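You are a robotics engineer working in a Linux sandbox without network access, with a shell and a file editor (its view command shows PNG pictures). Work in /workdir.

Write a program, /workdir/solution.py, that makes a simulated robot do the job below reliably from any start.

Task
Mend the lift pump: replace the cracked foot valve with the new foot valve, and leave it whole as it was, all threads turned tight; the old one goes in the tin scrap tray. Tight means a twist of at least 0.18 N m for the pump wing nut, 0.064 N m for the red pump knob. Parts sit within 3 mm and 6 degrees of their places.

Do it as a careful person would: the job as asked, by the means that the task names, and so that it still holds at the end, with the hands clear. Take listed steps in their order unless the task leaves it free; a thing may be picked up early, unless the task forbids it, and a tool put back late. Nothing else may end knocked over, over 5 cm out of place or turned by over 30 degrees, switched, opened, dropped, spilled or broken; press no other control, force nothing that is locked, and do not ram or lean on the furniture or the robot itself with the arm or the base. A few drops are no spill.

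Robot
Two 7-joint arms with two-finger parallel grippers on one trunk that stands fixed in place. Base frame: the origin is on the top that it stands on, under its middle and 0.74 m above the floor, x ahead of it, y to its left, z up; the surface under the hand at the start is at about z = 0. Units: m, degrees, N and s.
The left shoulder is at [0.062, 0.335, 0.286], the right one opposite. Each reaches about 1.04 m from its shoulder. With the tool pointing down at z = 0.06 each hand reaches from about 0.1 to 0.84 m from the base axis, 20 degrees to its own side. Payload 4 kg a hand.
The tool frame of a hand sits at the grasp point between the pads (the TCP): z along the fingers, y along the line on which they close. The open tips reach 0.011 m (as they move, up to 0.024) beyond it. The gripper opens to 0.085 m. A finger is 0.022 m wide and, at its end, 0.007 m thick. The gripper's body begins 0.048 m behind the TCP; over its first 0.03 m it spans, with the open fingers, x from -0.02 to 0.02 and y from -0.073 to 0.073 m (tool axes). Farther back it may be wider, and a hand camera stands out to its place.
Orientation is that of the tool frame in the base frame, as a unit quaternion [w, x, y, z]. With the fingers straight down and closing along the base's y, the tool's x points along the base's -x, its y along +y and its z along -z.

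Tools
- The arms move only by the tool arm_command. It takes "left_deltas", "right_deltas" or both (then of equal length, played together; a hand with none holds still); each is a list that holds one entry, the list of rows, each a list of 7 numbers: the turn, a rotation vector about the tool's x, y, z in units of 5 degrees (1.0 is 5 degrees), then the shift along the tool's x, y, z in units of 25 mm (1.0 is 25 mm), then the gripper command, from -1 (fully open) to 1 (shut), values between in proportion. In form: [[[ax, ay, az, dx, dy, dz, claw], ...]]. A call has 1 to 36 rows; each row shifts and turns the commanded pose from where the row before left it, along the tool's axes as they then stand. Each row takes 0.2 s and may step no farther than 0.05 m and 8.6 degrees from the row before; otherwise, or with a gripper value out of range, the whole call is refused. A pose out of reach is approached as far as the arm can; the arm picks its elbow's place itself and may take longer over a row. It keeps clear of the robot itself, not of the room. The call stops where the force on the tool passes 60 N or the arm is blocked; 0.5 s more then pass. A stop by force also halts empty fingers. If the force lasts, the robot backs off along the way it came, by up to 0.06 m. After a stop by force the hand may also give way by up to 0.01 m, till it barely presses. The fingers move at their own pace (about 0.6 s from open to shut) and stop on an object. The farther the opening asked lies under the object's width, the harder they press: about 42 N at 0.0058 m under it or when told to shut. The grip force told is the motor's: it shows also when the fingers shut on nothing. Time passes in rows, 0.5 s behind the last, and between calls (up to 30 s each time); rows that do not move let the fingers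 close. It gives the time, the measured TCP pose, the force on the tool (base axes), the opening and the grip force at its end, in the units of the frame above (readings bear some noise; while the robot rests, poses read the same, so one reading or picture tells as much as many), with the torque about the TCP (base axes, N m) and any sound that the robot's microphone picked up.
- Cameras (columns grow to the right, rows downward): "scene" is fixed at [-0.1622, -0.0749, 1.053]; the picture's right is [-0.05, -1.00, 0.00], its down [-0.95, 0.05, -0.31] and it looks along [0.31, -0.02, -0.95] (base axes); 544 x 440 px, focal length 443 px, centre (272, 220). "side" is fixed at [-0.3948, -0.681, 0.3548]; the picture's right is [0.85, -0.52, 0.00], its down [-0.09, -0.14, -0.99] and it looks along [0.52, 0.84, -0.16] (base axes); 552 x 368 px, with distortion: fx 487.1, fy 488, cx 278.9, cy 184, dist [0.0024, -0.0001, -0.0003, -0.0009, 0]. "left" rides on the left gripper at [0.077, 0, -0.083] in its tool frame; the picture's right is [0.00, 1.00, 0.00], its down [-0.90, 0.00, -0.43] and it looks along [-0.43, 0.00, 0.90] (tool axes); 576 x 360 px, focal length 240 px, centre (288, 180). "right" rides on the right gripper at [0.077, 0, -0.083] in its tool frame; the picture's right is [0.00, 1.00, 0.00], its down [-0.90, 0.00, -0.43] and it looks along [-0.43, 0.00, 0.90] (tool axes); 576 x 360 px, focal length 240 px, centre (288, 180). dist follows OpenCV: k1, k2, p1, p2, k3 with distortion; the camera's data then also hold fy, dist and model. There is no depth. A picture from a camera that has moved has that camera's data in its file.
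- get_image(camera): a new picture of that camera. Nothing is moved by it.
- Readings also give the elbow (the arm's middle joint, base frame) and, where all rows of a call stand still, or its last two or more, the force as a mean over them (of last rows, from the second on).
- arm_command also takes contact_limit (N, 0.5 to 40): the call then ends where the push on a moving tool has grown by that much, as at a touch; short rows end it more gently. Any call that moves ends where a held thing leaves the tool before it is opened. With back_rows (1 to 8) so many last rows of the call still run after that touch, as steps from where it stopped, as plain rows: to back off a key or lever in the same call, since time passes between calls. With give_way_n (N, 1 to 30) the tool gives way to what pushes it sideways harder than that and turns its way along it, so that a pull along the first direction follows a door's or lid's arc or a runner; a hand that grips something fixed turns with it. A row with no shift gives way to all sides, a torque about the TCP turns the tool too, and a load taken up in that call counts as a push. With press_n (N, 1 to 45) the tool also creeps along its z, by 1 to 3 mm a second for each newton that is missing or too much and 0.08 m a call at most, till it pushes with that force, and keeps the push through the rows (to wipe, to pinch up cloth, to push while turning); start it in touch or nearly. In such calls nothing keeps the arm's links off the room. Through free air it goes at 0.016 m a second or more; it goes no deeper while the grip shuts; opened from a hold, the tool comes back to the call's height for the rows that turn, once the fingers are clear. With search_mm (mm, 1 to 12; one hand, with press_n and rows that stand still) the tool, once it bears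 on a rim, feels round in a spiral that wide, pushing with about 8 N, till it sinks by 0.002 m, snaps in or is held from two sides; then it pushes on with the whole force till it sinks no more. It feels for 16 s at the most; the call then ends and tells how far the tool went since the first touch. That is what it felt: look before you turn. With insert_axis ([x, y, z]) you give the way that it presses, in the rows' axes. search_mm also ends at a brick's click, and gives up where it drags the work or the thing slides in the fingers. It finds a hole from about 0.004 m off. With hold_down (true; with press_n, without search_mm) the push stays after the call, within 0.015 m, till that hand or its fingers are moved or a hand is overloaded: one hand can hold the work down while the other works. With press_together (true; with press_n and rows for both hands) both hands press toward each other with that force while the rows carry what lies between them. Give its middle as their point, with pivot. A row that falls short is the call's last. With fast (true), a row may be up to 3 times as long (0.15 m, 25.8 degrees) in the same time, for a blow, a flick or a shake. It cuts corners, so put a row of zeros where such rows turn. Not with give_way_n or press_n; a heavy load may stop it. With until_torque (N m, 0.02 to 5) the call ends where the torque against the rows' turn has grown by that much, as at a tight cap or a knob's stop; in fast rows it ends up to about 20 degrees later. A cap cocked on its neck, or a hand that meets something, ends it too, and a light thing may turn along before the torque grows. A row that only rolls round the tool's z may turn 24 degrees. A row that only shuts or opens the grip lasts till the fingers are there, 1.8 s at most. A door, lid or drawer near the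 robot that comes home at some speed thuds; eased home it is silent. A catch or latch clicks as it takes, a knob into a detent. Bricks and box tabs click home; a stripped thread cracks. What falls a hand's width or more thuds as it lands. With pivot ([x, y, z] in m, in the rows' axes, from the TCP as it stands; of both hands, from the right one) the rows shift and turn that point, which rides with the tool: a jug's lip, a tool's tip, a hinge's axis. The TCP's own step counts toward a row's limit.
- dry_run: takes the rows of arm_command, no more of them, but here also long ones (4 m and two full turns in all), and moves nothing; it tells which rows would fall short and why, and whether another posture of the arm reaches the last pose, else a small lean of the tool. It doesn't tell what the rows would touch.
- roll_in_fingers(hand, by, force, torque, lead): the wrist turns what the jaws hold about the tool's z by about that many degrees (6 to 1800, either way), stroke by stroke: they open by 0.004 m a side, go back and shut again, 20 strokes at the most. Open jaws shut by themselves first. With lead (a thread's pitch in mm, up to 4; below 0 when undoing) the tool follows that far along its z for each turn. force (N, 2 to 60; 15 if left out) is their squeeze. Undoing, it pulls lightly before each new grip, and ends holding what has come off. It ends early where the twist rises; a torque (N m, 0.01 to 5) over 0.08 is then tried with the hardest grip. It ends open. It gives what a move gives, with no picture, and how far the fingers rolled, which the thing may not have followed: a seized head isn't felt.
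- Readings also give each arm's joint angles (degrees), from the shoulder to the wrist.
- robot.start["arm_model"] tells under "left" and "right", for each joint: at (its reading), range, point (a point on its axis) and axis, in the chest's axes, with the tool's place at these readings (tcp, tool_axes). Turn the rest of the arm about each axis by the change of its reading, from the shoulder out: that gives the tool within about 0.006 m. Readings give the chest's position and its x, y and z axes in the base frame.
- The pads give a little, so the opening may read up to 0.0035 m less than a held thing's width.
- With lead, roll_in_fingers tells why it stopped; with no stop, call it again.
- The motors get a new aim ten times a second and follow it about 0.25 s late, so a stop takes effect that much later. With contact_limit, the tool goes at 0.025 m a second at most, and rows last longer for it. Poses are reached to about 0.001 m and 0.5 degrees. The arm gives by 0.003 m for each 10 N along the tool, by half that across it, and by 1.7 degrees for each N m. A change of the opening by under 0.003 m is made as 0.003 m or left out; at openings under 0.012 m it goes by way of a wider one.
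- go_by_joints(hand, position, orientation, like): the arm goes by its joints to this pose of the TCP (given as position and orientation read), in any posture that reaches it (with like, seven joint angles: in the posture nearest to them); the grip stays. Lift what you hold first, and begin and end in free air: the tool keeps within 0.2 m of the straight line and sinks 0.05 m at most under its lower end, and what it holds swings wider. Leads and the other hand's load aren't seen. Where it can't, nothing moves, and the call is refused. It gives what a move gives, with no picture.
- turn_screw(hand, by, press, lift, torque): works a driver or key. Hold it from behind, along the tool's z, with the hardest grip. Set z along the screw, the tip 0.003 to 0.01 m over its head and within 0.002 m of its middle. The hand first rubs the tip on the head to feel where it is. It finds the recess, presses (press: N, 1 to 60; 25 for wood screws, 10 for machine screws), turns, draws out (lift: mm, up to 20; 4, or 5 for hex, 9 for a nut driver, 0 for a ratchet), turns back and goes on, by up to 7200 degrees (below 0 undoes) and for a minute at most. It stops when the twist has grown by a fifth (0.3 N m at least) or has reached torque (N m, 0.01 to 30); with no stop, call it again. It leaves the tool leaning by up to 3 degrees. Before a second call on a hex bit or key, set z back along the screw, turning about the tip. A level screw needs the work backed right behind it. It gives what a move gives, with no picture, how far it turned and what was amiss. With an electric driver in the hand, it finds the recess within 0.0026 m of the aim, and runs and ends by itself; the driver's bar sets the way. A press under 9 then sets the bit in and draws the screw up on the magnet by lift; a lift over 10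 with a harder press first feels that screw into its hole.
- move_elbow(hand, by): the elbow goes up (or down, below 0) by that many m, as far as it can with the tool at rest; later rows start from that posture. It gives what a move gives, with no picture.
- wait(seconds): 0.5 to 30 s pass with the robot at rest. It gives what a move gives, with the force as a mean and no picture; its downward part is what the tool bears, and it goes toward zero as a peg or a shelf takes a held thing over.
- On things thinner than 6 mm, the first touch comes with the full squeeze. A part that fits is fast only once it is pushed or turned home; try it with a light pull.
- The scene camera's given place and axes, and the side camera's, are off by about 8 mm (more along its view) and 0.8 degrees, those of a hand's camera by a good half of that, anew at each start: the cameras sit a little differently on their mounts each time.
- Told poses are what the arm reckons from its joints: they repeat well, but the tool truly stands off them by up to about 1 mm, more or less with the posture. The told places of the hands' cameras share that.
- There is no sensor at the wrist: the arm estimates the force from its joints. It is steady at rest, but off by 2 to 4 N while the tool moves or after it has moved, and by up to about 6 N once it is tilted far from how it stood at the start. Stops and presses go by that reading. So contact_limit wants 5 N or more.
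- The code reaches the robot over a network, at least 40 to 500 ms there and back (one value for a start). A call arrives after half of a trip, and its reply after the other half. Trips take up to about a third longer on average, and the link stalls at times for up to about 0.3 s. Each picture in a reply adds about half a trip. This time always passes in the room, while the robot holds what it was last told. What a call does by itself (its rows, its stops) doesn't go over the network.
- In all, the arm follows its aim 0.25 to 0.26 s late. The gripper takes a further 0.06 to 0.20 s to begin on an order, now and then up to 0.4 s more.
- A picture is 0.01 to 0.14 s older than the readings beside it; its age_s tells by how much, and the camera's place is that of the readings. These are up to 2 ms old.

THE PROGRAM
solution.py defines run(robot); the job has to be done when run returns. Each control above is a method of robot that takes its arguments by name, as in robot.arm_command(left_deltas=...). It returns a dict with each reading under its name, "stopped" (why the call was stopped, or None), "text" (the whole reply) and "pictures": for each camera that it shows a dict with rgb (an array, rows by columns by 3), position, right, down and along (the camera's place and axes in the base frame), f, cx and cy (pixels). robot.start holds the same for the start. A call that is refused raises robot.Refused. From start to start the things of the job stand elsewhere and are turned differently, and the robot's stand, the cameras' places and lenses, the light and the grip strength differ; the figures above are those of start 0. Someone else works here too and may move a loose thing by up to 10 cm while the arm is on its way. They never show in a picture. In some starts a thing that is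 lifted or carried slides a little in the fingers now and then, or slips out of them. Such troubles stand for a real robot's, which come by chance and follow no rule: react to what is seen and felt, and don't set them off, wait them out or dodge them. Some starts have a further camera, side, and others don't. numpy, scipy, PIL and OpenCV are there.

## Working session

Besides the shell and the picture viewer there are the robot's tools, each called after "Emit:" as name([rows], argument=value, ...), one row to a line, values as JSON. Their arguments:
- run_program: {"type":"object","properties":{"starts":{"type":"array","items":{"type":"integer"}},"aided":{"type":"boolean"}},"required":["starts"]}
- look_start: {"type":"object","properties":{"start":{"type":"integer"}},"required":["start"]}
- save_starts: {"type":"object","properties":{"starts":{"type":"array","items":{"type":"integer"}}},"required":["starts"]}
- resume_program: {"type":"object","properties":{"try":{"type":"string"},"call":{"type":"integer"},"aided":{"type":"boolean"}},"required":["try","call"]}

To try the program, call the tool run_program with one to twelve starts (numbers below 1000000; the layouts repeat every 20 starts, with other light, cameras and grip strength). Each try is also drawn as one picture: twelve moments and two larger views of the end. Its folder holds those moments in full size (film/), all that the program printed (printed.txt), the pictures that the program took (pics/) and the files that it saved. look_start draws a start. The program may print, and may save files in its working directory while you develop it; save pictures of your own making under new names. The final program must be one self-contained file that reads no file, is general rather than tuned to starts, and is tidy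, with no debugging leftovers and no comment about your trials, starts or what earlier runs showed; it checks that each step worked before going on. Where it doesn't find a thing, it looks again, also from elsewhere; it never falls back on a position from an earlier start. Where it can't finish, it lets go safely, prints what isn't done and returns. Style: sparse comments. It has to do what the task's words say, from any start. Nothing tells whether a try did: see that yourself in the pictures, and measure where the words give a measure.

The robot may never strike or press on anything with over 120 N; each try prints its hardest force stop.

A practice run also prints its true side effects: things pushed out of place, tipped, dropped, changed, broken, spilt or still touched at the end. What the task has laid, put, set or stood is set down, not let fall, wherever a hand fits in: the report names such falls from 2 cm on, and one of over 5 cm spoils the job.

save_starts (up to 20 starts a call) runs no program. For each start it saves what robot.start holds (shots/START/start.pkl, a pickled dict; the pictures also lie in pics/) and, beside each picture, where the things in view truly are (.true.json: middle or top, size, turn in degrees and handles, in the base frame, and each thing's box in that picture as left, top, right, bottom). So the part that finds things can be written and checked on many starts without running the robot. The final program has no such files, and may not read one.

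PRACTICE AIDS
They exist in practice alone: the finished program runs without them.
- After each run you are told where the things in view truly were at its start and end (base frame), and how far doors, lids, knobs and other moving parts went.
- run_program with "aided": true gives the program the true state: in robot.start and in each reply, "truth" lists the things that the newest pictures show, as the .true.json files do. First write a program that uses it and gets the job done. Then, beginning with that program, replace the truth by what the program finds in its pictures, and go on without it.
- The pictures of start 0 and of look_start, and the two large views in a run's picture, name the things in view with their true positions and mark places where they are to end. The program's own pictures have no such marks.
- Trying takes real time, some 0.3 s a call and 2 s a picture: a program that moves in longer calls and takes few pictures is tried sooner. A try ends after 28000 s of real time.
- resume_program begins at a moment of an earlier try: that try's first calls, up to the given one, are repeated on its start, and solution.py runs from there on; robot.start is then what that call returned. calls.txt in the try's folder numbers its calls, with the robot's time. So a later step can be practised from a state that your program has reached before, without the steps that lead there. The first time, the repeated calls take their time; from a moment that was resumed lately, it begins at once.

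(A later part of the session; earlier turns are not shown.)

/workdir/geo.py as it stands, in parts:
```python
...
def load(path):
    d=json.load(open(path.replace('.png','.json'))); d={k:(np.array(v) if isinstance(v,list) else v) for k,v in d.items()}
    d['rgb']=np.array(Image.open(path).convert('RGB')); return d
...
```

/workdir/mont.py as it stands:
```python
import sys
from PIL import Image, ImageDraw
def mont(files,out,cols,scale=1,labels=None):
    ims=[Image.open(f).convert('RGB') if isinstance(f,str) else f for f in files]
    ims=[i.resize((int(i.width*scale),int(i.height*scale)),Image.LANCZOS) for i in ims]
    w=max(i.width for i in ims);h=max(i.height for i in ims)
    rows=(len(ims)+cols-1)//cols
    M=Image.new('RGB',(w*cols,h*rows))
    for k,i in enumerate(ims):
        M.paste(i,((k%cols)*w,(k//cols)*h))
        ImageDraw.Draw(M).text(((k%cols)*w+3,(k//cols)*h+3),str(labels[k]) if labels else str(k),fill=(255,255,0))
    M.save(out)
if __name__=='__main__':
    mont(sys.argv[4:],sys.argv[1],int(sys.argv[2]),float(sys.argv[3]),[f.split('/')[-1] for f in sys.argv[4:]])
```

View /workdir/start0/pics/000_scene.png

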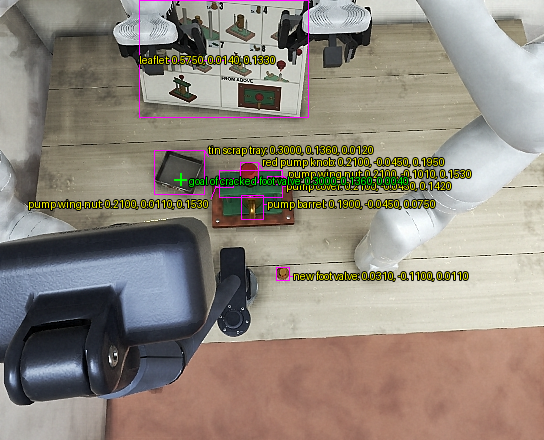

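```bash
cd /workdir && ls runs && for d in runs/002_start0 runs/004_start0 runs/010_start0 runs/011_start0; do echo $d; ls $d/pics | grep png | tr '\n' ' '; echo; done; cat shots/0/pics/000_scene.true.json | head -c 3500
```

```text
002_start0
003_start0
004_start0
005_start0
006_start0
007_start0
008_start0
009_start0
010_start0
011_start0
012_start0
013_start0
013_start100
013_start20
013_start40
013_start60
013_start80
runs/002_start0
000_left.png 000_right.png 000_scene.png 000_side.png 004_right.png 006_right.png 008_right.png 011_right.png 013_right.png 015_right.png 018_right.png 020_right.png 023_right.png 
runs/004_start0
000_left.png 000_right.png 000_scene.png 000_side.png 006_left.png 008_left.png 010_left.png 012_left.png 015_left.png 017_left.png 021_left.png 025_left.png 030_right.png 
runs/010_start0
164_left.png 319_side.png 320_right.png 
runs/011_start0
322_right.png 329_right.png 333_right.png 335_right.png 337_right.png 341_right.png 342_side.png 352_right.png 354_right.png 358_left.png 
{"time_s": 0.0, "things": [{"name": "new foot valve", "centre": [0.031, -0.11, 0.011], "size": [0.032, 0.032, 0.022], "yaw": -149.0, "tilt": 0, "foot_top_z": [0.0, 0.022], "box": [276, 267, 289, 280]}, {"name": "pump barrel", "centre": [0.19, -0.045, 0.075], "size": [0.05, 0.088, 0.09], "yaw": -90.0, "tilt": 0, "foot_top_z": [0.03, 0.12], "box": [241, 195, 263, 219]}, {"name": "pump plunger", "centre": [0.21, -0.045, 0.119], "size": [0.042, 0.041, 0.134], "yaw": -90.0, "tilt": 0, "foot_top_z": [0.052, 0.186]}, {"name": "white rod guide", "centre": [0.21, -0.045, 0.123], "size": [0.05, 0.049, 0.018], "yaw": -90.0, "tilt": 0, "foot_top_z": [0.114, 0.132]}, {"name": "pump cover", "centre": [0.21, -0.045, 0.142], "size": [0.138, 0.054, 0.02], "yaw": -90.0, "tilt": 0, "foot_top_z":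 [0.132, 0.152], "box": [219, 170, 282, 197]}, {"name": "pump wing nut", "centre": [0.21, 0.011, 0.153], "size": [0.038, 0.015, 0.022], "yaw": -90.0, "tilt": 0, "foot_top_z": [0.142, 0.164], "box": [215, 178, 233, 187]}, {"name": "pump wing nut", "centre": [0.21, -0.101, 0.153], "size": [0.038, 0.015, 0.022], "yaw": -90.0, "tilt": 0, "foot_top_z": [0.142, 0.164], "box": [267, 176, 284, 184]}, {"name": "red pump knob", "centre": [0.21, -0.045, 0.195], "size": [0.038, 0.038, 0.031], "yaw": -90.0, "tilt": 0, "foot_top_z": [0.179, 0.21], "box": [240, 162, 258, 182]}, {"name": "tin scrap tray", "top": [0.3, 0.136, 0.004], "size": [0.09, 0.08], "yaw": -111.0}, {"name": "leaflet", "centre": [0.575, 0.014, 0.133], "size": [0.42, 0.193, 0.265], "yaw": -99.0, "tilt": 0, "foot_top_z": [0.0, 0.265], "box": [139, 0, 308, 117]}, {"name": "tin scrap tray", "centre": [0.3, 0.136, 0.012], "size": [0.1, 0.09, 0.024], "yaw": -111.0, "tilt": 0, "foot_top_z": [0.0, 0.024], "box": [154, 150, 204, 194]}]}
```

```bash
cd /workdir && python3 mont.py v/a.png 3 1 runs/002_start0/pics/0{04,06,08,11,13,15,18,20,23}_right.png && python3 mont.py v/b.png 3 1 runs/011_start0/pics/{322,329,333,335,337,341,352,354}_right.png runs/010_start0/pics/320_right.png
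```

```text
(no output)
```

View /workdir/v/a.png

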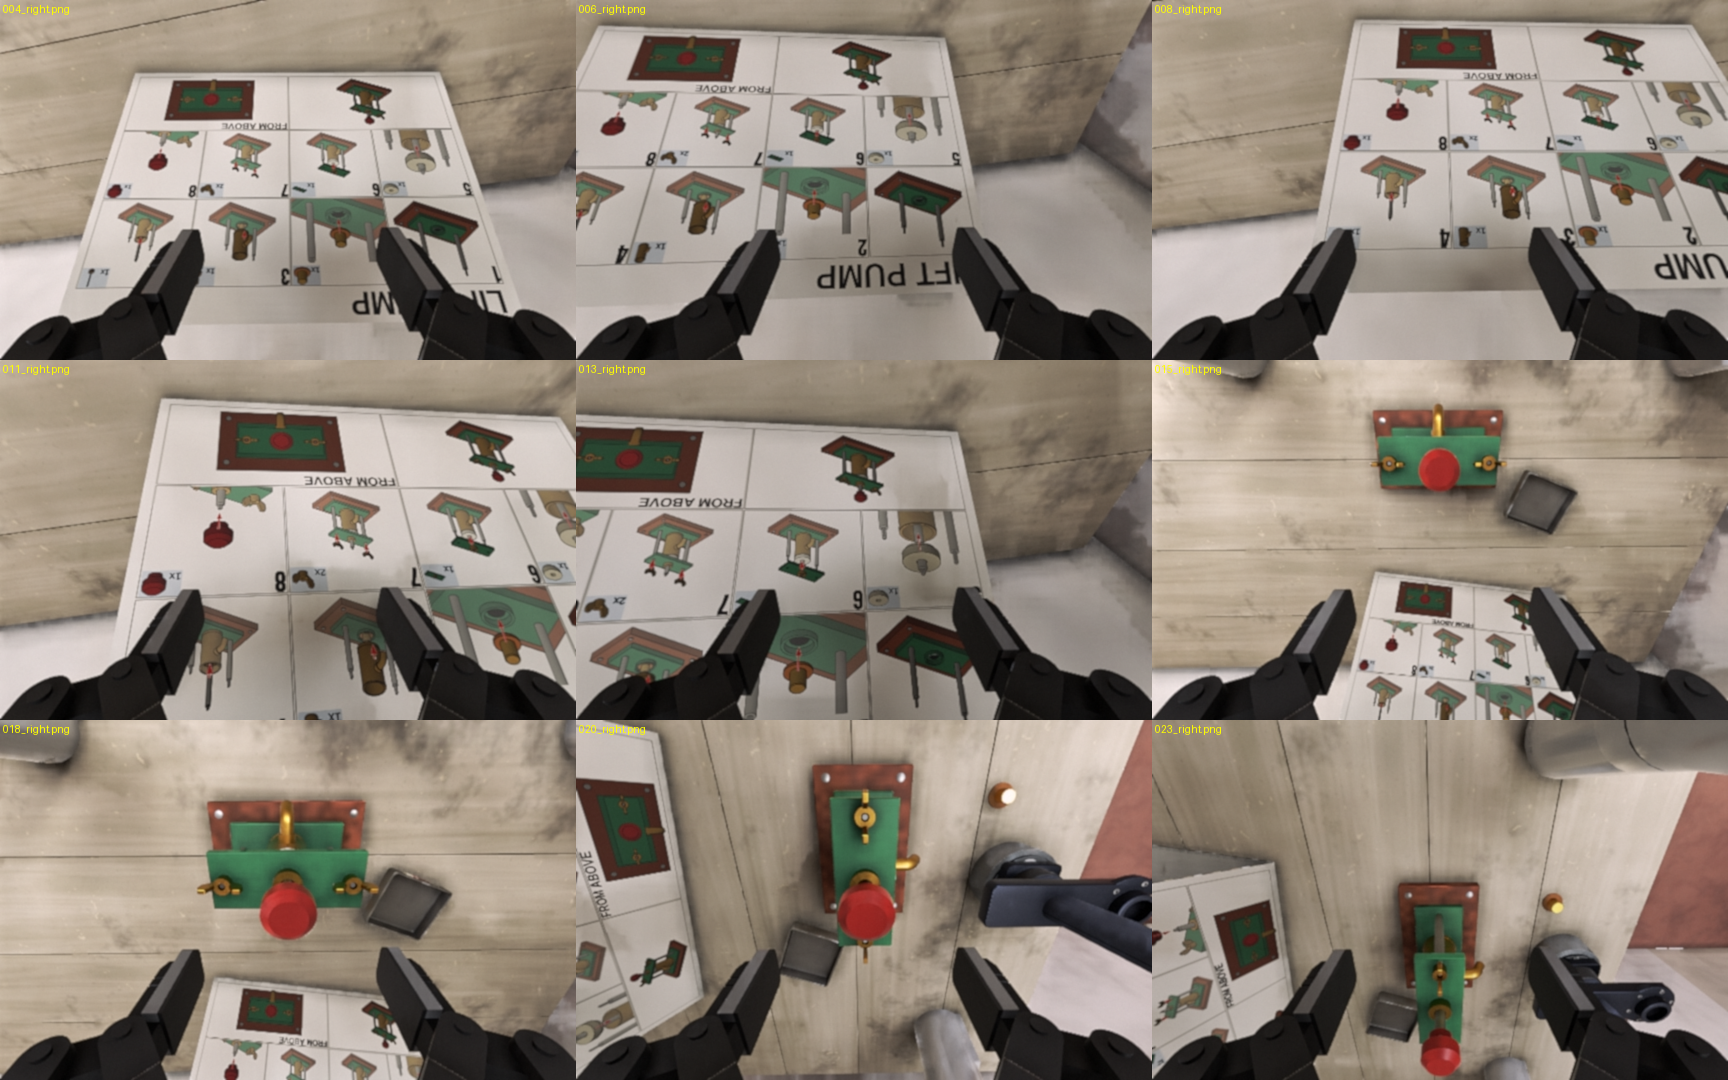

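View /workdir/v/b.png

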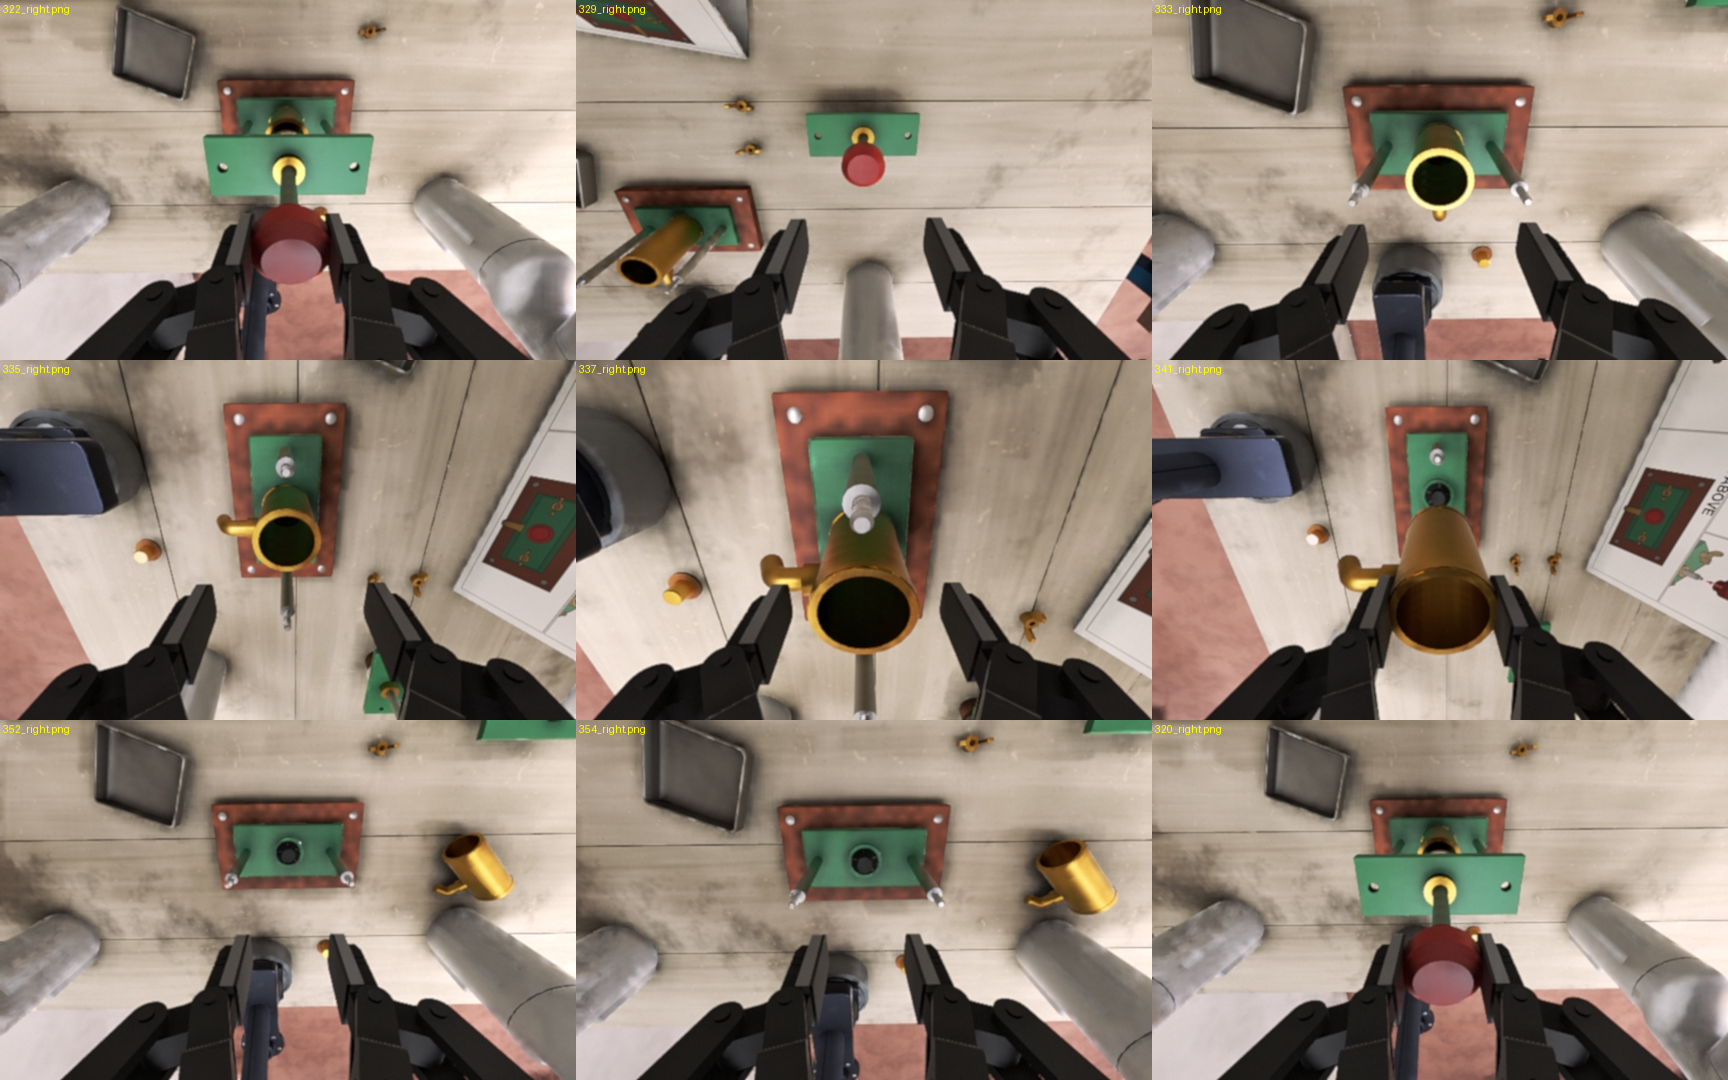

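```bash
cd /workdir && tail -60 runs/012_start0/printed.txt | cut -c1-200; head -c 1500 runs/012_start0/calls.txt; python3 mont.py v/a.png 3 1 runs/004_start0/pics/0{06,08,10,12,15,17,21,25}_left.png runs/004_start0/pics/030_right.png
```

```text
[0.001, 0, 0] [ 0.2111 -0.1007  0.1771] y-45.0 0.0147 [-0.2 -0.4  2.8] 0.31 | [0.212, -0.101, 0.161] -40.0 0 stopped in row 9 (right hand): the force on the tool changed by as much as was asked; the  
[0.002, 0, 0] [ 0.2122 -0.1004  0.1771] y-45.0 0.0147 [-1.3 -2.   1.5] 0.14 | [0.213, -0.101, 0.161] -40.0 0 stopped in row 8 (right hand): the force on the tool changed by as much as was asked; the  
[0, 0.002, 0] [ 0.2102 -0.099   0.1771] y-45.0 0.0147 [-1.8 -0.9  1.8] 0.04 | [0.211, -0.099, 0.161] -40.0 0 stopped in row 7 (right hand): the force on the tool changed by as much as was asked; the  
[0, -0.003, 0] [ 0.2105 -0.1036  0.177 ] y-45.0 0.0147 [-0.7 -0.5  1.6] -0.04 | [0.211, -0.104, 0.161] -40.0 0 stopped in row 8 (right hand): the force on the tool changed by as much as was asked; the
[0, 0, 0] [ 0.2098 -0.1009  0.1751] y-45.0 0.0145 [-0.2  0.9  2.2] -0.15 | [0.21, -0.101, 0.159] -32.0 0 stopped in row 9 (right hand): the force on the tool changed by as much as was asked; the  []
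0 [ 0.2098 -0.1011  0.1747] y-135.3 0.014 [-1.2 -3.8 -0.5] 0.28 | [0.21, -0.101, 0.159] -113.0 0  []
pull [ 0.2098 -0.1011  0.1747] y-135.2 0.014 [-1.5 -3.  -6.1] 0.22 | [0.21, -0.101, 0.159] -113.0 0  []
1 [ 0.2105 -0.1004  0.1752] y-135.3 0.0352 [ 0.  -1.7  2.1] -0.18 | [0.21, -0.101, 0.159] -113.0 0  []
2 [ 0.2098 -0.1012  0.1744] y-135.1 0.014 [ 0.4 -1.6  0.6] 0.03 | [0.21, -0.101, 0.159] -157.0 0  []
3 [ 0.2099 -0.1012  0.1742] y-135.2 0.0363 [-0.5 -0.9  1.4] 0.05 | [0.21, -0.101, 0.159] 112.0 0  []
18 [ 0.2099 -0.1011  0.1703] y-135.2 0.014 [ 0.3 -0.6  0.9] 0.04 | [0.21, -0.101, 0.155] -157.0 0  []
19 [ 0.2098 -0.101   0.1708] y-79.6 0.0361 [-2.  -0.4  0.1] 0.16 | [0.21, -0.101, 0.155] 166.0 0 stopped in row 13 (right hand): the torque grew by the amount asked; the commanded pose is []
more [ 0.2098 -0.101   0.1708] y-80.6 0.0361 [-1.7  0.2 -0.4] 0.11 | [0.21, -0.101, 0.155] 165.0 0  []
more [ 0.2098 -0.101   0.1708] y-81.6 0.0361 [-1.9 -0.1  0.3] 0.17 | [0.21, -0.101, 0.155] 164.0 0  []
more [ 0.2098 -0.101   0.1708] y-82.6 0.0361 [-1.8 -0.2  0.4] 0.14 | [0.21, -0.101, 0.155] 163.0 0  []
more [ 0.2098 -0.101   0.1708] y-83.5 0.0361 [-1.1  0.1  0.7] 0.18 | [0.21, -0.101, 0.155] 162.0 0  []
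more [ 0.2098 -0.101   0.1708] y-84.8 0.0361 [-1.3  0.5  0.6] 0.19 | [0.21, -0.101, 0.155] 161.0 0  []
more [ 0.2098 -0.101   0.1708] y-85.5 0.0361 [-1.2  0.6  0.9] 0.19 | [0.21, -0.101, 0.155] 160.0 0  []
more [ 0.2098 -0.101   0.1708] y-86.9 0.0361 [-1.1  0.4  1. ] 0.2 | [0.21, -0.101, 0.155] 159.0 0  []
more [ 0.2098 -0.101   0.1708] y-87.9 0.0361 [-0.8  0.2  1.1] 0.2 | [0.21, -0.101, 0.155] 158.0 0  []
more [ 0.2098 -0.101   0.1708] y-88.9 0.0361 [-0.2  0.   0.8] 0.23 | [0.21, -0.101, 0.155] 157.0 0  []
more [ 0.2098 -0.101   0.1707] y-89.6 0.0361 [-0.6 -0.1  1.3] 0.25 | [0.21, -0.101, 0.155] 156.0 0  []
more [ 0.2099 -0.101   0.1707] y-91.0 0.0361 [-0.6  0.1  1. ] 0.19 | [0.21, -0.101, 0.155] 155.0 0  []
more [ 0.2099 -0.101   0.1707] y-91.6 0.0361 [-0.2 -0.5  1.3] 0.21 | [0.21, -0.101, 0.155] 154.0 0  []
more [ 0.2099 -0.101   0.1707] y-92.8 0.0361 [ 0.  -0.5  1.3] 0.16 | [0.21, -0.101, 0.155] 153.0 0  []
more [ 0.2098 -0.101   0.1707] y-93.7 0.0361 [ 0.2 -0.7  0.8] 0.22 | [0.21, -0.101, 0.155] 152.0 0  []
1 2.3 s arm_command
2 5.3 s arm_command
3 6.5 s arm_command
4 7.6 s arm_command
5 9.0 s arm_command
6 10.2 s arm_command
7 11.1 s arm_command
8 12.1 s arm_command
9 13.0 s arm_command
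10 13.9 s arm_command
11 14.9 s arm_command
12 14.9 s get_image
13 16.0 s arm_command
14 16.1 s get_image
15 17.1 s arm_command
16 18.1 s arm_command
17 19.9 s arm_command
18 20.9 s arm_command
19 24.1 s arm_command
20 25.2 s arm_command
21 26.9 s arm_command
22 28.3 s arm_command
23 30.2 s arm_command
24 31.6 s arm_command
25 33.6 s arm_command
26 34.6 s arm_command
27 36.5 s arm_command
28 37.4 s arm_command
29 39.5 s arm_command
30 40.6 s arm_command
31 42.5 s arm_command
32 43.5 s arm_command
33 45.4 s arm_command
34 46.7 s arm_command
35 48.6 s arm_command
36 48.7 s get_image
37 49.9 s arm_command
38 51.8 s arm_command
39 52.7 s arm_command
40 54.6 s arm_command
41 55.6 s arm_command
42 57.5 s arm_command
43 59.4 s arm_command
44 61.3 s arm_command
45 62.4 s arm_command
46 64.4 s arm_command
47 65.6 s arm_command
48 67.5 s arm_command
49 68.5 s arm_command
50 70.4 s arm_command
51 71.7 s arm_command
52 73.6 s arm_command
53 73.7 s get_image
54 74.9 s arm_command
55 76.8 s arm_command
56 77.9 s arm_command
57 79.8 s arm_command
58 80.8 s arm_command
59 82.7 s arm_command
60 83.8 s arm_command
61 85.8 s arm_command
62 86.9 s arm_command
63 88.8 s arm_command
64 90.0 s arm_command
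65 92.0 s arm_command
66 93.5 s arm_command
67 95.4 s arm_command
68 96.5 s arm_command
69 98.4 s arm_command
70 9
```

View /workdir/v/a.png

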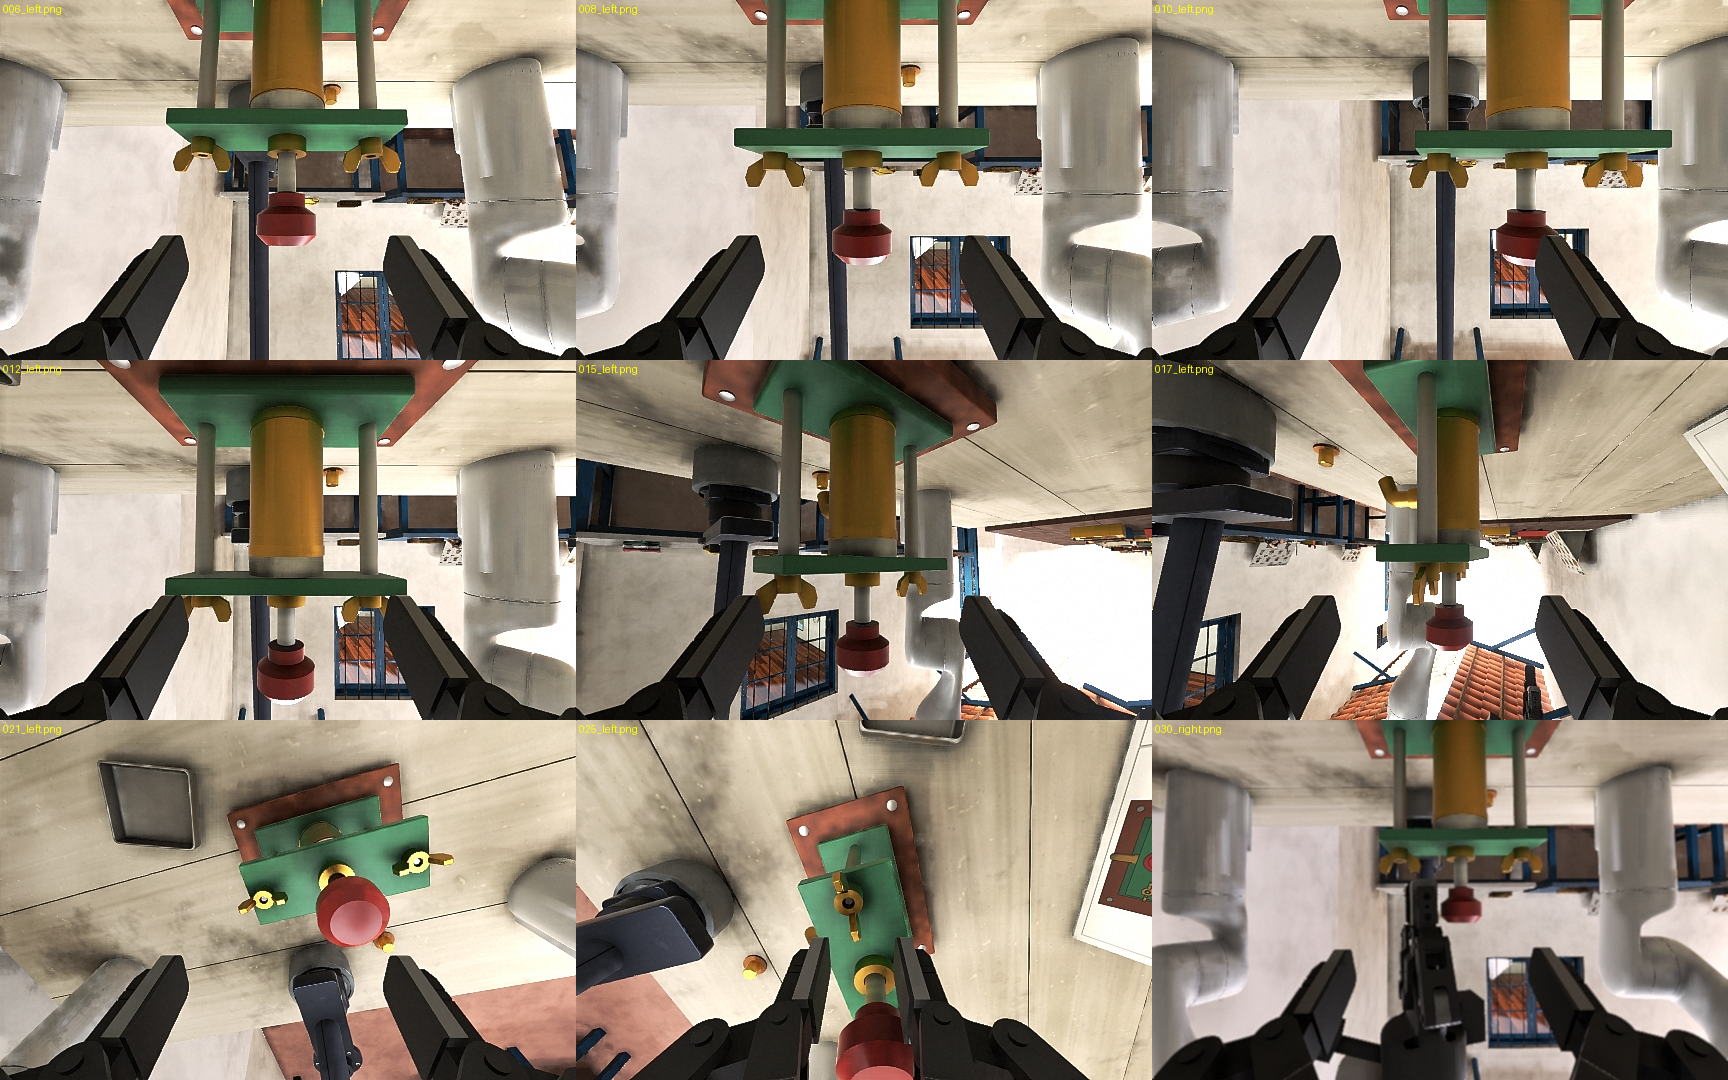

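```bash
cd /workdir && python3 - <<'E'
from geo import *
from PIL import Image
c=load('runs/004_start0/pics/008_left.png')
print(c['position'],c['along'])
im=Image.open('runs/004_start0/pics/008_left.png').crop((150,110,430,280)).rotate(180).resize((1680,1020),Image.LANCZOS); im.save('v/a.png')
E
```

```text
[ 0.3801 -0.0461  0.166 ] [-9.996e-01  3.000e-04 -2.850e-02]
```

View /workdir/v/a.png

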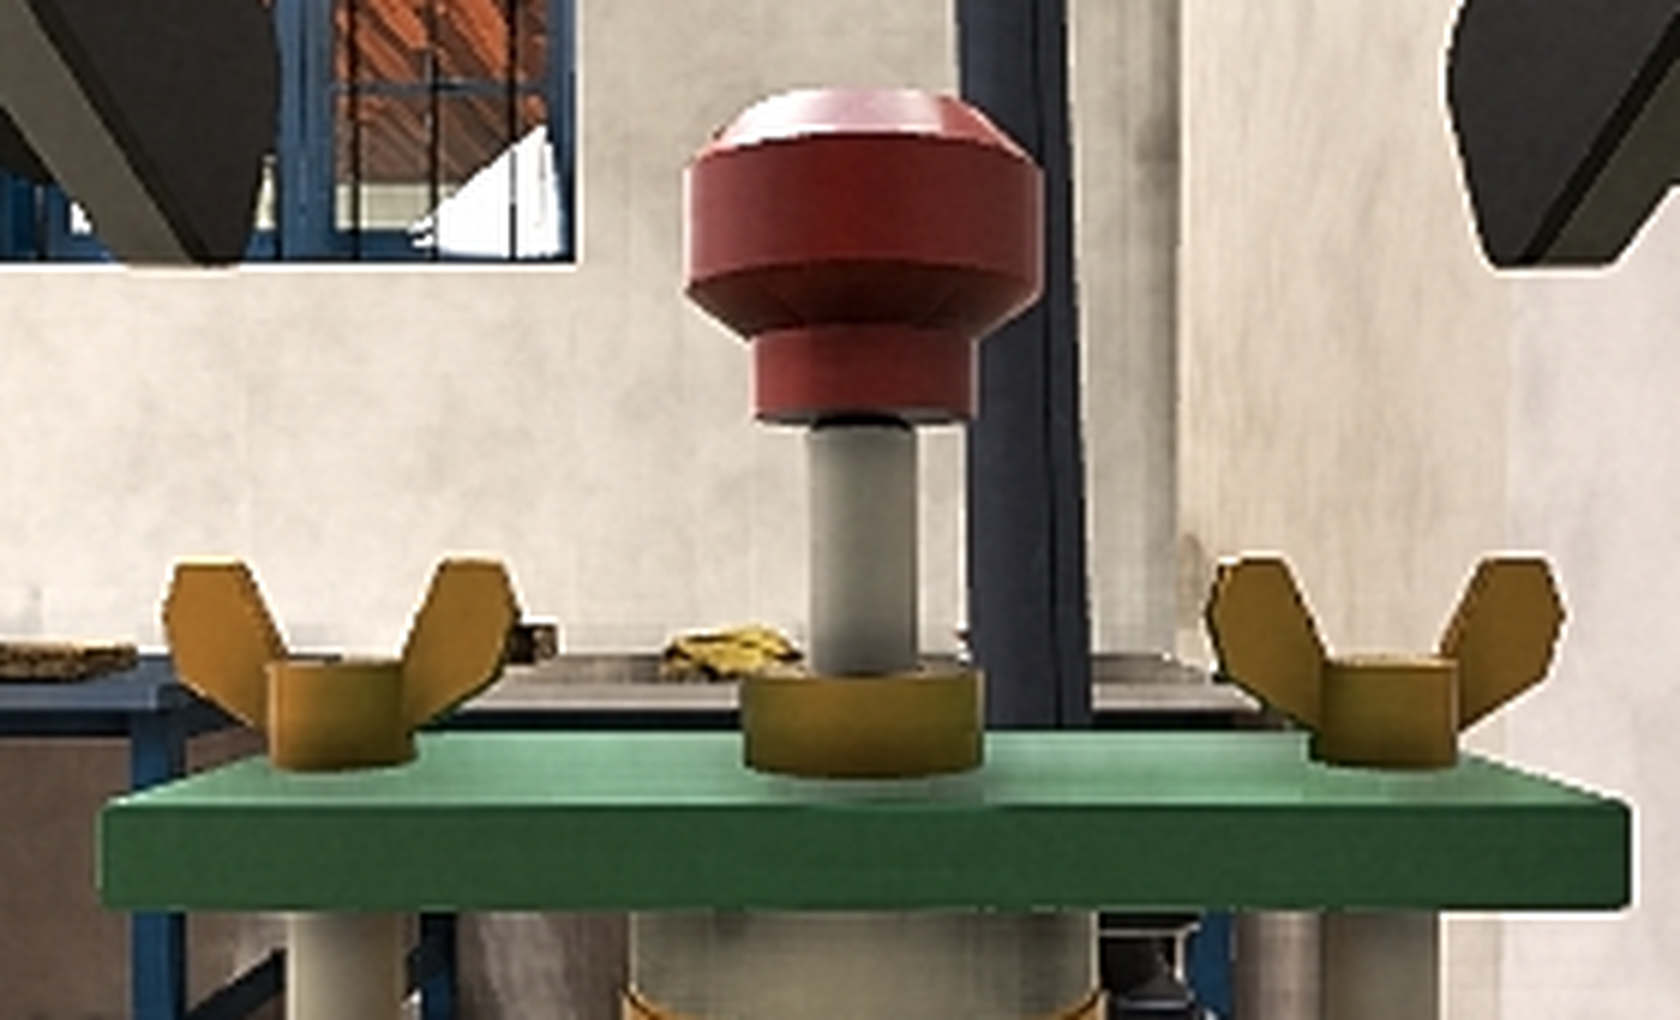

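```bash
cd /workdir && grep -h -o "stopped in row.*" runs/*/printed.txt | cut -c1-330 | sed 's/row [0-9]*/row N/' | sort | uniq -c | sort -rn | head; grep -h -i "sound\|heard\|click\|thud" runs/*/printed.txt | cut -c1-250 | head; cat runs/003_start0/printed.txt | head -40 | cut -c1-400
```

```text
      6 stopped in row N (right hand): the force on the tool changed by as much as was asked; the commanded pose now lies on the row's line, as far along as the tool got
      5 stopped in row N (right hand): the force on the tool changed by as much as was asked; the  []
      1 stopped in row N (right hand): the torque grew by the amount asked; the commanded pose is []
      1 stopped in row N (right hand): the held thing left the tool; the commanded pose is now the measured one
move left [0.3  0.35 0.4 ] -> [0.2996 0.3501 0.3997] rot err [-0.23  0.   -0.11] [31.9, -12.7, 27.7, 99.2, 5.7, 92.1, 175.6] F [-2.8 -0.4  0.2] None
move right [ 0.21  -0.045  0.3  ] -> [ 0.2112 -0.0456  0.3007] rot err [0. 0. 0.] [43.8, 3.8, -19.1, 104.1, 1.3, 72.3, 116.7] F [-0.3 -0.8  0.5] None
zero right t 5.7 p [ 0.2112 -0.0455  0.3006] yaw 0.0 j7 116.7 F [-0.5 -0.8  0.5] T [-0.07 -0.17  0.  ] gap 0.0851 gf 0.0 None []
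zero right t 6.5 p [ 0.2112 -0.0455  0.3007] yaw 0.0 j7 116.7 F [-0.8 -0.8  0.3] T [-0.07 -0.22  0.  ] gap 0.0851 gf 0.0 None []
zero right t 8.1 p [ 0.21   -0.0456  0.3004] yaw 0.0 j7 116.5 F [ 0.2 -0.4  1.1] T [-0.04 -0.02  0.07] gap 0.0851 gf 0.0 None []
dx .2 right t 8.8 p [ 0.2101 -0.0456  0.3005] yaw 0.0 j7 116.5 F [ 0.2 -0.4  0.8] T [-0.03 -0.01  0.07] gap 0.0851 gf 0.0 None []
dx .2 right t 9.5 p [ 0.2101 -0.0456  0.3004] yaw 0.0 j7 116.5 F [-0.1 -0.3  0.7] T [-0.04 -0.05  0.06] gap 0.0851 gf 0.1 None []
dx .2 right t 10.3 p [ 0.2091 -0.0455  0.3003] yaw 0.0 j7 116.4 F [0.7 0.1 0.8] T [-0.03  0.06  0.02] gap 0.0851 gf 0.1 None []
dx -.5 right t 11.0 p [ 0.2103 -0.0453  0.3005] yaw 0.0 j7 116.5 F [0.4 0.1 1. ] T [-0.09 -0.01  0.02] gap 0.0851 gf 0.0 None []
dx -.5 right t 11.8 p [ 0.2102 -0.0453  0.3004] yaw 0.0 j7 116.5 F [0.6 0.3 1.1] T [-0.11  0.03  0.02] gap 0.0851 gf 0.0 None []
dx -.5 right t 12.5 p [ 0.2111 -0.0455  0.3004] yaw 0.0 j7 116.6 F [-0.2  0.   1.2] T [-0.15 -0.07  0.  ] gap 0.0851 gf 0.1 None []
spin -180 right t 16.3 p [ 0.2114 -0.0451  0.2996] yaw 179.9 j7 -61.6 F [-1.4 -1.3 -0.4] T [ 0.23 -0.44  0.19] gap 0.0851 gf 0.0 None []
move right [ 0.21  -0.045  0.25 ] -> [ 0.2096 -0.0451  0.2506] rot err [ 0.11 -0.23  0.23] [60.6, 5.9, -1.8, 111.5, 0.4, 62.6, -62.4] F [ 0.3 -0.4  1.7] None
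move right [ 0.21  -0.045  0.25 ] -> [ 0.2098 -0.0453  0.2506] rot err [-0.   -0.23  0.23] [60.6, 5.8, -1.8, 111.6, 0.4, 62.6, -62.4] F [ 0.2 -0.6  1.8] None
move right [ 0.21  -0.045  0.25 ] -> [ 0.2105 -0.0452  0.2489] rot err [ 0.    0.23 -0.46] [60.2, 6.1, -1.6, 111.5, -0.1, 62.5, -62.1] F [ 0.1 -0.6  1.9] None
grip 0.055 right t 20.0 p [ 0.2105 -0.0451  0.2488] yaw 179.7 j7 -62.1 F [ 0.4 -0.6  2. ] T [-0.04 -0.04  0.13] gap 0.0552 gf 0.0 None []
move right [ 0.21  -0.045  0.211] -> [ 0.2101 -0.0443  0.2115] rot err [ 0.23 -0.11  0.23] [60.5, 9.1, -2.0, 116.0, 0.6, 55.1, -62.6] F [ 0.1 -1.2  2.1] None
move right [ 0.21  -0.045  0.211] -> [ 0.2098 -0.0447  0.211 ] rot err [-0.34  0.34 -0.34] [60.0, 8.9, -1.9, 116.3, -0.2, 54.7, -62.0] F [-0.3 -1.3  2.1] None
move right [ 0.21  -0.045  0.211] -> [ 0.2094 -0.0456  0.2111] rot err [ 0.23 -0.11  0.23] [60.4, 8.9, -2.0, 116.2, 0.6, 55.0, -62.6] F [-0.5 -0.1  1.5] None
grip 0.035 right t 23.5 p [ 0.2094 -0.0456  0.2111] yaw -179.8 j7 -62.6 F [-0.7 -0.2  1.7] T [-0.02 -0.22  0.12] gap 0.038 gf 20.2 None []
time_s: 23.5
left_position: [0.2997, 0.3499, 0.3996]
left_orientation: [0.0, 0.001, 1.0, 0.0]
left_wrist_force: [-2.8, -0.4, 0.3]
left_mean force: [-2.77, -0.38, 0.26]
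left_ft_torque: [0.03, -0.33, 0.02]
left_finger_gap: 0.0851
left_grasp_force: 0.1
left_joint angles: [31.8, -12.7, 27.5, 99.2, 5.8, 92.1, 175.4]
left_elbow: [-0.0129, 0.3819, 0.6969]
right_position: [0.2094, -0.0456, 0.2111]
right_orientation: [0.002, 1.0, 0.002, 0.001]
right_wrist_force: [-0.7, -0.2, 1.7]
right_mean force: [-0.53, -0.31, 1.65]
right_ft_torque: [-0.02, -0.22, 0.12]
right_finger_gap: 0.038
right_grasp_force: 20.2
right_joint angles: [60.4, 8.9, -2.0, 116.2, 0.7, 55.0, -62.6]
right_elbow: [0.097, -0.276, 0.702]
right joints allow a turn about the tool's z of: [120.0, -320.0]
```

```bash
cd /workdir && cat > base.py <<'E'
import re
import numpy as np
import cv2
from scipy.spatial.transform import Rotation

UP = np.array([0.0, 0.0, 1.0])
DOWN = np.diag([-1.0, 1.0, -1.0])
OPEN = 0.085
TIP = 0.024


def turn(vector):
    return Rotation.from_rotvec(np.radians(vector)).as_matrix()


def turn_of(R):
    return np.degrees(Rotation.from_matrix(R).as_rotvec())


def upright(yaw):
    return turn(UP * yaw) @ DOWN


def heading(deg):
    return np.array([np.cos(np.radians(deg)), np.sin(np.radians(deg)), 0.0])


def bearing(v):
    return float(np.degrees(np.arctan2(v[1], v[0])))


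def wrap(deg, span=360.0):
    return (deg + span / 2) % span - span / 2


def at(p, z):
    return np.array([p[0], p[1], z])


class Arm:
    def __init__(self, robot, side):
        self.robot, self.side = robot, side
        self.sign = 1 if side == 'right' else -1
        self.shoulder = np.array([0.062, -0.335 * self.sign, 0.286])
        self.note(robot.start)
        self.aim, self.aim_R = self.p, self.R
        self.width = OPEN

    def note(self, reply):
        self.reply, s = reply, self.side
        w, x, y, z = reply[s + '_orientation']
        self.p, self.R = np.array(reply[s + '_position'], float), Rotation.from_quat([x, y, z, w]).as_matrix()
        self.force = np.array(reply.get(s + '_mean force', reply[s + '_wrist_force']), float)
        self.gap, self.joints = reply[s + '_finger_gap'], reply[s + '_joint angles']
        return reply

    @property
    def yaw(self):
        return bearing(self.aim_R[:, 1]) - 90

    def rows(self, stops, step, roll):
        p, R, out = self.aim, self.aim_R, []
        for goal, goal_R, width in stops:
            p0, R0, spin = p, R, turn_of(R.T @ goal_R)
            rolls = np.abs(spin[:2]).max() < 0.2 and np.abs((R.T @ (goal - p))[:2]).max() < 2e-4 and abs(spin[2]) > 8
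            n = max(1, int(np.ceil(max(np.linalg.norm(goal - p) / step, np.linalg.norm(spin) / (roll if rolls else 8)) - 1e-3)))
            for k in range(1, n + 1):
                shift = np.round(R.T @ (p0 + (goal - p0) * k / n - p), 4)
                twist = np.round(turn_of(R.T @ R0 @ turn(spin * k / n)), 1)
                if rolls:
                    shift[:2] = twist[:2] = 0
                p, R = p + R @ shift, R @ turn(twist)
                out.append(([*map(float, twist / 5), *map(float, shift / 0.025), float(1 - 2 * width / OPEN)], p, R, width))
        return out

    def follow(self, stops, step=0.04, roll=22.5, **options):
        rows = self.rows(stops, step, roll)
        for k in range(0, len(rows), 36):
            part = rows[k:k + 36]
            reply = self.note(self.robot.arm_command(**{self.side + '_deltas': [[r[0] for r in part]]}, **options))
            why = reply['stopped']
            if why:
                row = re.search(r'row (\d+)', why)
                n = min(int(row.group(1)), len(part)) if row else len(part)
                self.width, self.done = part[n - 1][3], k + n
                if "on the row's line" in why:
                    a, b = part[n - 2][1] if n > 1 else self.aim, part[n - 1][1]
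                    way = (b - a) / max(np.linalg.norm(b - a), 1e-9)
                    self.aim, self.aim_R = a + way * (way @ (self.p - a)), part[n - 1][2]
                else:
                    self.aim, self.aim_R = self.p, self.R
                return why
            _, self.aim, self.aim_R, self.width = part[-1]
            if 'press_n' in options or np.linalg.norm(self.p - self.aim) > 0.012:
                self.aim, self.aim_R = self.p, self.R
        self.done = len(rows)
        return None

    def go(self, p=None, R=None, width=None, **options):
        return self.follow([(self.aim if p is None else np.asarray(p, float), self.aim_R if R is None else R,
                             self.width if width is None else width)], **options)

    def natural(self, p, R):
        az = bearing(p - self.shoulder)
        yaw = bearing(R[:, 1]) - 90
        return [self.sign * az, 10, 0, 100, 0, 70, wrap(180 + self.sign * (yaw - az))]

    def swing(self, p, R):
        x, y, z, w = Rotation.from_matrix(R).as_quat()
        self.note(self.robot.go_by_joints(hand=self.side, position=[float(v) for v in p],
                                          orientation=[float(v) for v in (w, x, y, z)],
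                                          like=[float(v) for v in self.natural(p, R)]))
        self.aim, self.aim_R = np.array(p, float), R
E
cat > dbg.py <<'E'

def thing(rep, name, near=None):
    c = [o for o in rep['truth'] if name in o['name'] and 'centre' in o]
    if not c: return None
    return c[0] if near is None else min(c, key=lambda o: np.linalg.norm(np.array(o['centre'])[:2] - np.array(near)[:2]))
def log(A, tag, name=None, near=None):
    r = A.reply
    o = thing(r, name, near) if name else None
    extra = [l for l in r['text'].split('\n') if not re.match(r'(left|right|chest|time_s)', l) and 'truth' not in l[:10]]
    print(tag, 't%.1f' % r['time_s'], 'p', np.round(A.p * 1000, 1), 'd', np.round((A.p - A.aim) * 1000, 1), 'y%.1f' % (bearing(A.R[:, 1]) - 90), 'g%.1f' % (A.gap * 1000), 'F', np.round(A.force, 1), 'Tz', r[A.side + '_ft_torque'][2],
          ('| %s y%s t%s' % (o['centre'], o['yaw'], o['tilt'])) if o else '', ' '.join(extra)[:170])
E
cat > e2.py <<'E'

def loop_points(c=0.0105, a=0.011, b=0.0075):
    pts = []
    for q, (sx, sy) in enumerate([(1, 1), (-1, 1), (-1, -1), (1, -1)]):
        h = heading(90 * q)
        pts.append(np.array([a + c, b + c, 0]) * h)
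        for d in (0, 45, 90):
            pts.append(np.array([sx * a, sy * b, 0]) + c * heading(90 * q + d))
    return pts
def run(robot):
    A, B = Arm(robot, 'right'), Arm(robot, 'left')
    B.go([0.28, 0.35, 0.6])
    knob = np.array(thing(robot.start, 'knob')['centre'])
    nut = np.array(thing(robot.start, 'wing nut', [0.2, -1])['centre'])
    out = bearing(nut - knob); u = heading(out); v = heading(out + 90)
    R = turn(v * 12) @ upright(out)
    P = loop_points()
    def place(k, z=0.150):
        q = P[k % 16]
        return at(nut + u * q[0] + v * q[1], z) - R[:, 2] * TIP
    A.swing(at(place(4), 0.30), R)
    A.go(width=0)
    A.go(place(4, 0.172)); log(A, 'above', 'wing nut', nut)
    A.go(place(4), contact_limit=6); log(A, 'down', 'wing nut', nut)
    k = 4
    for i in range(8):
        k += 1
        A.go(place(k), step=0.004); log(A, 'k%d' % k, 'wing nut', nut)
    robot.get_image(camera='right'); robot.get_image(camera='side')
    for i in range(8):
        k += 1
        A.go(place(k)); log(A, 'k%d' % k, 'wing nut', nut)
    for i in range(2):
        A.follow([(place(k + j + 1), R, 0) for j in range(16)]); k += 16; log(A, 'k%d' % k, 'wing nut', nut)
    A.follow([(place(k - j - 1), R, 0) for j in range(32)]); k -= 32; log(A, 'k%d' % k, 'wing nut', nut)
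    for lim in (8, 8, 8, 6, 6, 6, 6, 6, 6):
        why = A.follow([(place(k - j - 1), R, 0) for j in range(30)], contact_limit=lim)
        k -= A.done - 1; log(A, 'lim%d k%d' % (lim, k), 'wing nut', nut)
    A.go(A.aim + UP * 0.05); log(A, 'up', 'wing nut', nut)
E
cat base.py dbg.py e2.py > solution.py
```

```text
(no output)
```

Emit:
run_program(starts=[0], aided=true)

```text
start 0: the program ran to its end; ended at 58 s after 36 calls; force stops 0; side effects: none; picture: runs/014_start0/film.png
truly, at the start (base frame, m): new foot valve middle [0.031, -0.11, 0.011], turned -149.0 degrees; pump barrel middle [0.19, -0.045, 0.075], turned -90.0 degrees; pump plunger middle [0.21, -0.045, 0.119], turned -90.0 degrees; white rod guide middle [0.21, -0.045, 0.123], turned -90.0 degrees; pump cover middle [0.21, -0.045, 0.142], turned -90.0 degrees; pump wing nut middle [0.21, 0.011, 0.153], turned -90.0 degrees; pump wing nut middle [0.21, -0.101, 0.153], turned -90.0 degrees; red pump knob middle [0.21, -0.045, 0.195], turned -90.0 degrees; tin scrap tray top [0.3, 0.136, 0.004], turned -111.0 degrees; leaflet middle [0.575, 0.014, 0.133], turned -99.0 degrees; tin scrap tray middle [0.3, 0.136, 0.012], turned -111.0 degrees
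truly, at the end (base frame, m): new foot valve middle [0.031, -0.11, 0.011], turned -149.0 degrees; pump barrel middle [0.19, -0.045, 0.075], turned -90.0 degrees; pump plunger middle [0.21, -0.045, 0.119], turned -90.0 degrees; white rod guide middle [0.21, -0.045, 0.123], turned -90.0 degrees; pump cover middle [0.21, -0.045, 0.142], turned -90.0 degrees; pump wing nut middle [0.21, 0.011, 0.153], turned -90.0 degrees; pump wing nut middle [0.21, -0.101, 0.153], turned -93.0 degrees; red pump knob middle [0.21, -0.045, 0.195], turned -90.0 degrees; tin scrap tray top [0.3, 0.136, 0.004], turned -111.0 degrees; tin scrap tray middle [0.3, 0.136, 0.012], turned -111.0 degrees; leaflet middle [0.575, 0.014, 0.133], turned -99.0 degrees
 on the row's line, as far along as the tool got
lim8 k4 t48.8 p [ 227.8 -102.4  173.4] d [-0.2 -0.  -0. ] y-90.2 g0.0 F [-0.6 -1.   1.5] Tz -0.04 | [0.21, -0.101, 0.153] y-68.0 t0 stopped in row 17 (right hand): the force on the tool changed by as much as was asked; the commanded pose now lies on the row's line, as far along as the tool got
lim8 k1 t50.8 p [ 225.8 -123.5  173.7] d [0.  4.  0.2] y-90.4 g0.0 F [-1.5 -1.5  1.2] Tz 0.14 | [0.21, -0.101, 0.153] y-90.0 t0 stopped in row 4 (right hand): the force on the tool changed by as much as was asked; the commanded pose now lies on the row's line, as far along as the tool got
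lim6 k1 t51.8 p [ 223.8 -123.2  173.6] d [0.  4.3 0.1] y-90.4 g0.0 F [-0.8 -1.7 -0.2] Tz 0.06 | [0.21, -0.101, 0.153] y-92.0 t0 stopped in row 1 (right hand): the force on the tool changed by as much as was asked; the commanded pose now lies on the row's line, as far along as the tool got
lim6 k1 t52.9 p [ 223.3 -123.2  173.7] d [0.  4.3 0.2] y-90.4 g0.0 F [ 0.2 -1.7  0.2] Tz 0.08 | [0.21, -0.101, 0.153] y-93.0 t0 stopped in row 1 (right hand): the force on the tool changed by as much as was asked; the commanded pose now lies on the row's line, as far along as the tool got
lim6 k1 t53.9 p [ 223.3 -123.3  173.7] d [0.  4.2 0.2] y-90.4 g0.0 F [ 1.1 -1.1  0.7] Tz 0.16 | [0.21, -0.101, 0.153] y-93.0 t0 stopped in row 1 (right hand): the force on the tool changed by as much as was asked; the commanded pose now lies on the row's line, as far along as the tool got
lim6 k1 t54.9 p [ 223.3 -123.3  173.7] d [0.  4.2 0.2] y-90.4 g0.0 F [ 1.  -1.   0.2] Tz 0.13 | [0.21, -0.101, 0.153] y-93.0 t0 stopped in row 1 (right hand): the force on the tool changed by as much as was asked; the commanded pose now lies on the row's line, as far along as the tool got
lim6 k1 t55.9 p [ 223.3 -123.4  173.8] d [0.  4.1 0.3] y-90.4 g0.0 F [ 1.1 -1.1  0. ] Tz 0.2 | [0.21, -0.101, 0.153] y-93.0 t0 stopped in row 1 (right hand): the force on the tool changed by as much as was asked; the commanded pose now lies on the row's line, as far along as the tool got
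lim6 k1 t56.9 p [ 223.3 -123.5  173.8] d [0.  4.  0.3] y-90.4 g0.0 F [ 1.3 -1.   0.4] Tz 0.12 | [0.21, -0.101, 0.153] y-93.0 t0 stopped in row 1 (right hand): the force on the tool changed by as much as was asked; the commanded pose now lies on the row's line, as far along as the tool got
up t57.8 p [ 223.1 -124.2  224.6] d [-0.2  3.3  1.1] y-90.4 g0.0 F [-0.4 -1.7 -2.3] Tz 0.02 | [0.21, -0.101, 0.153] y-93.0 t0
```

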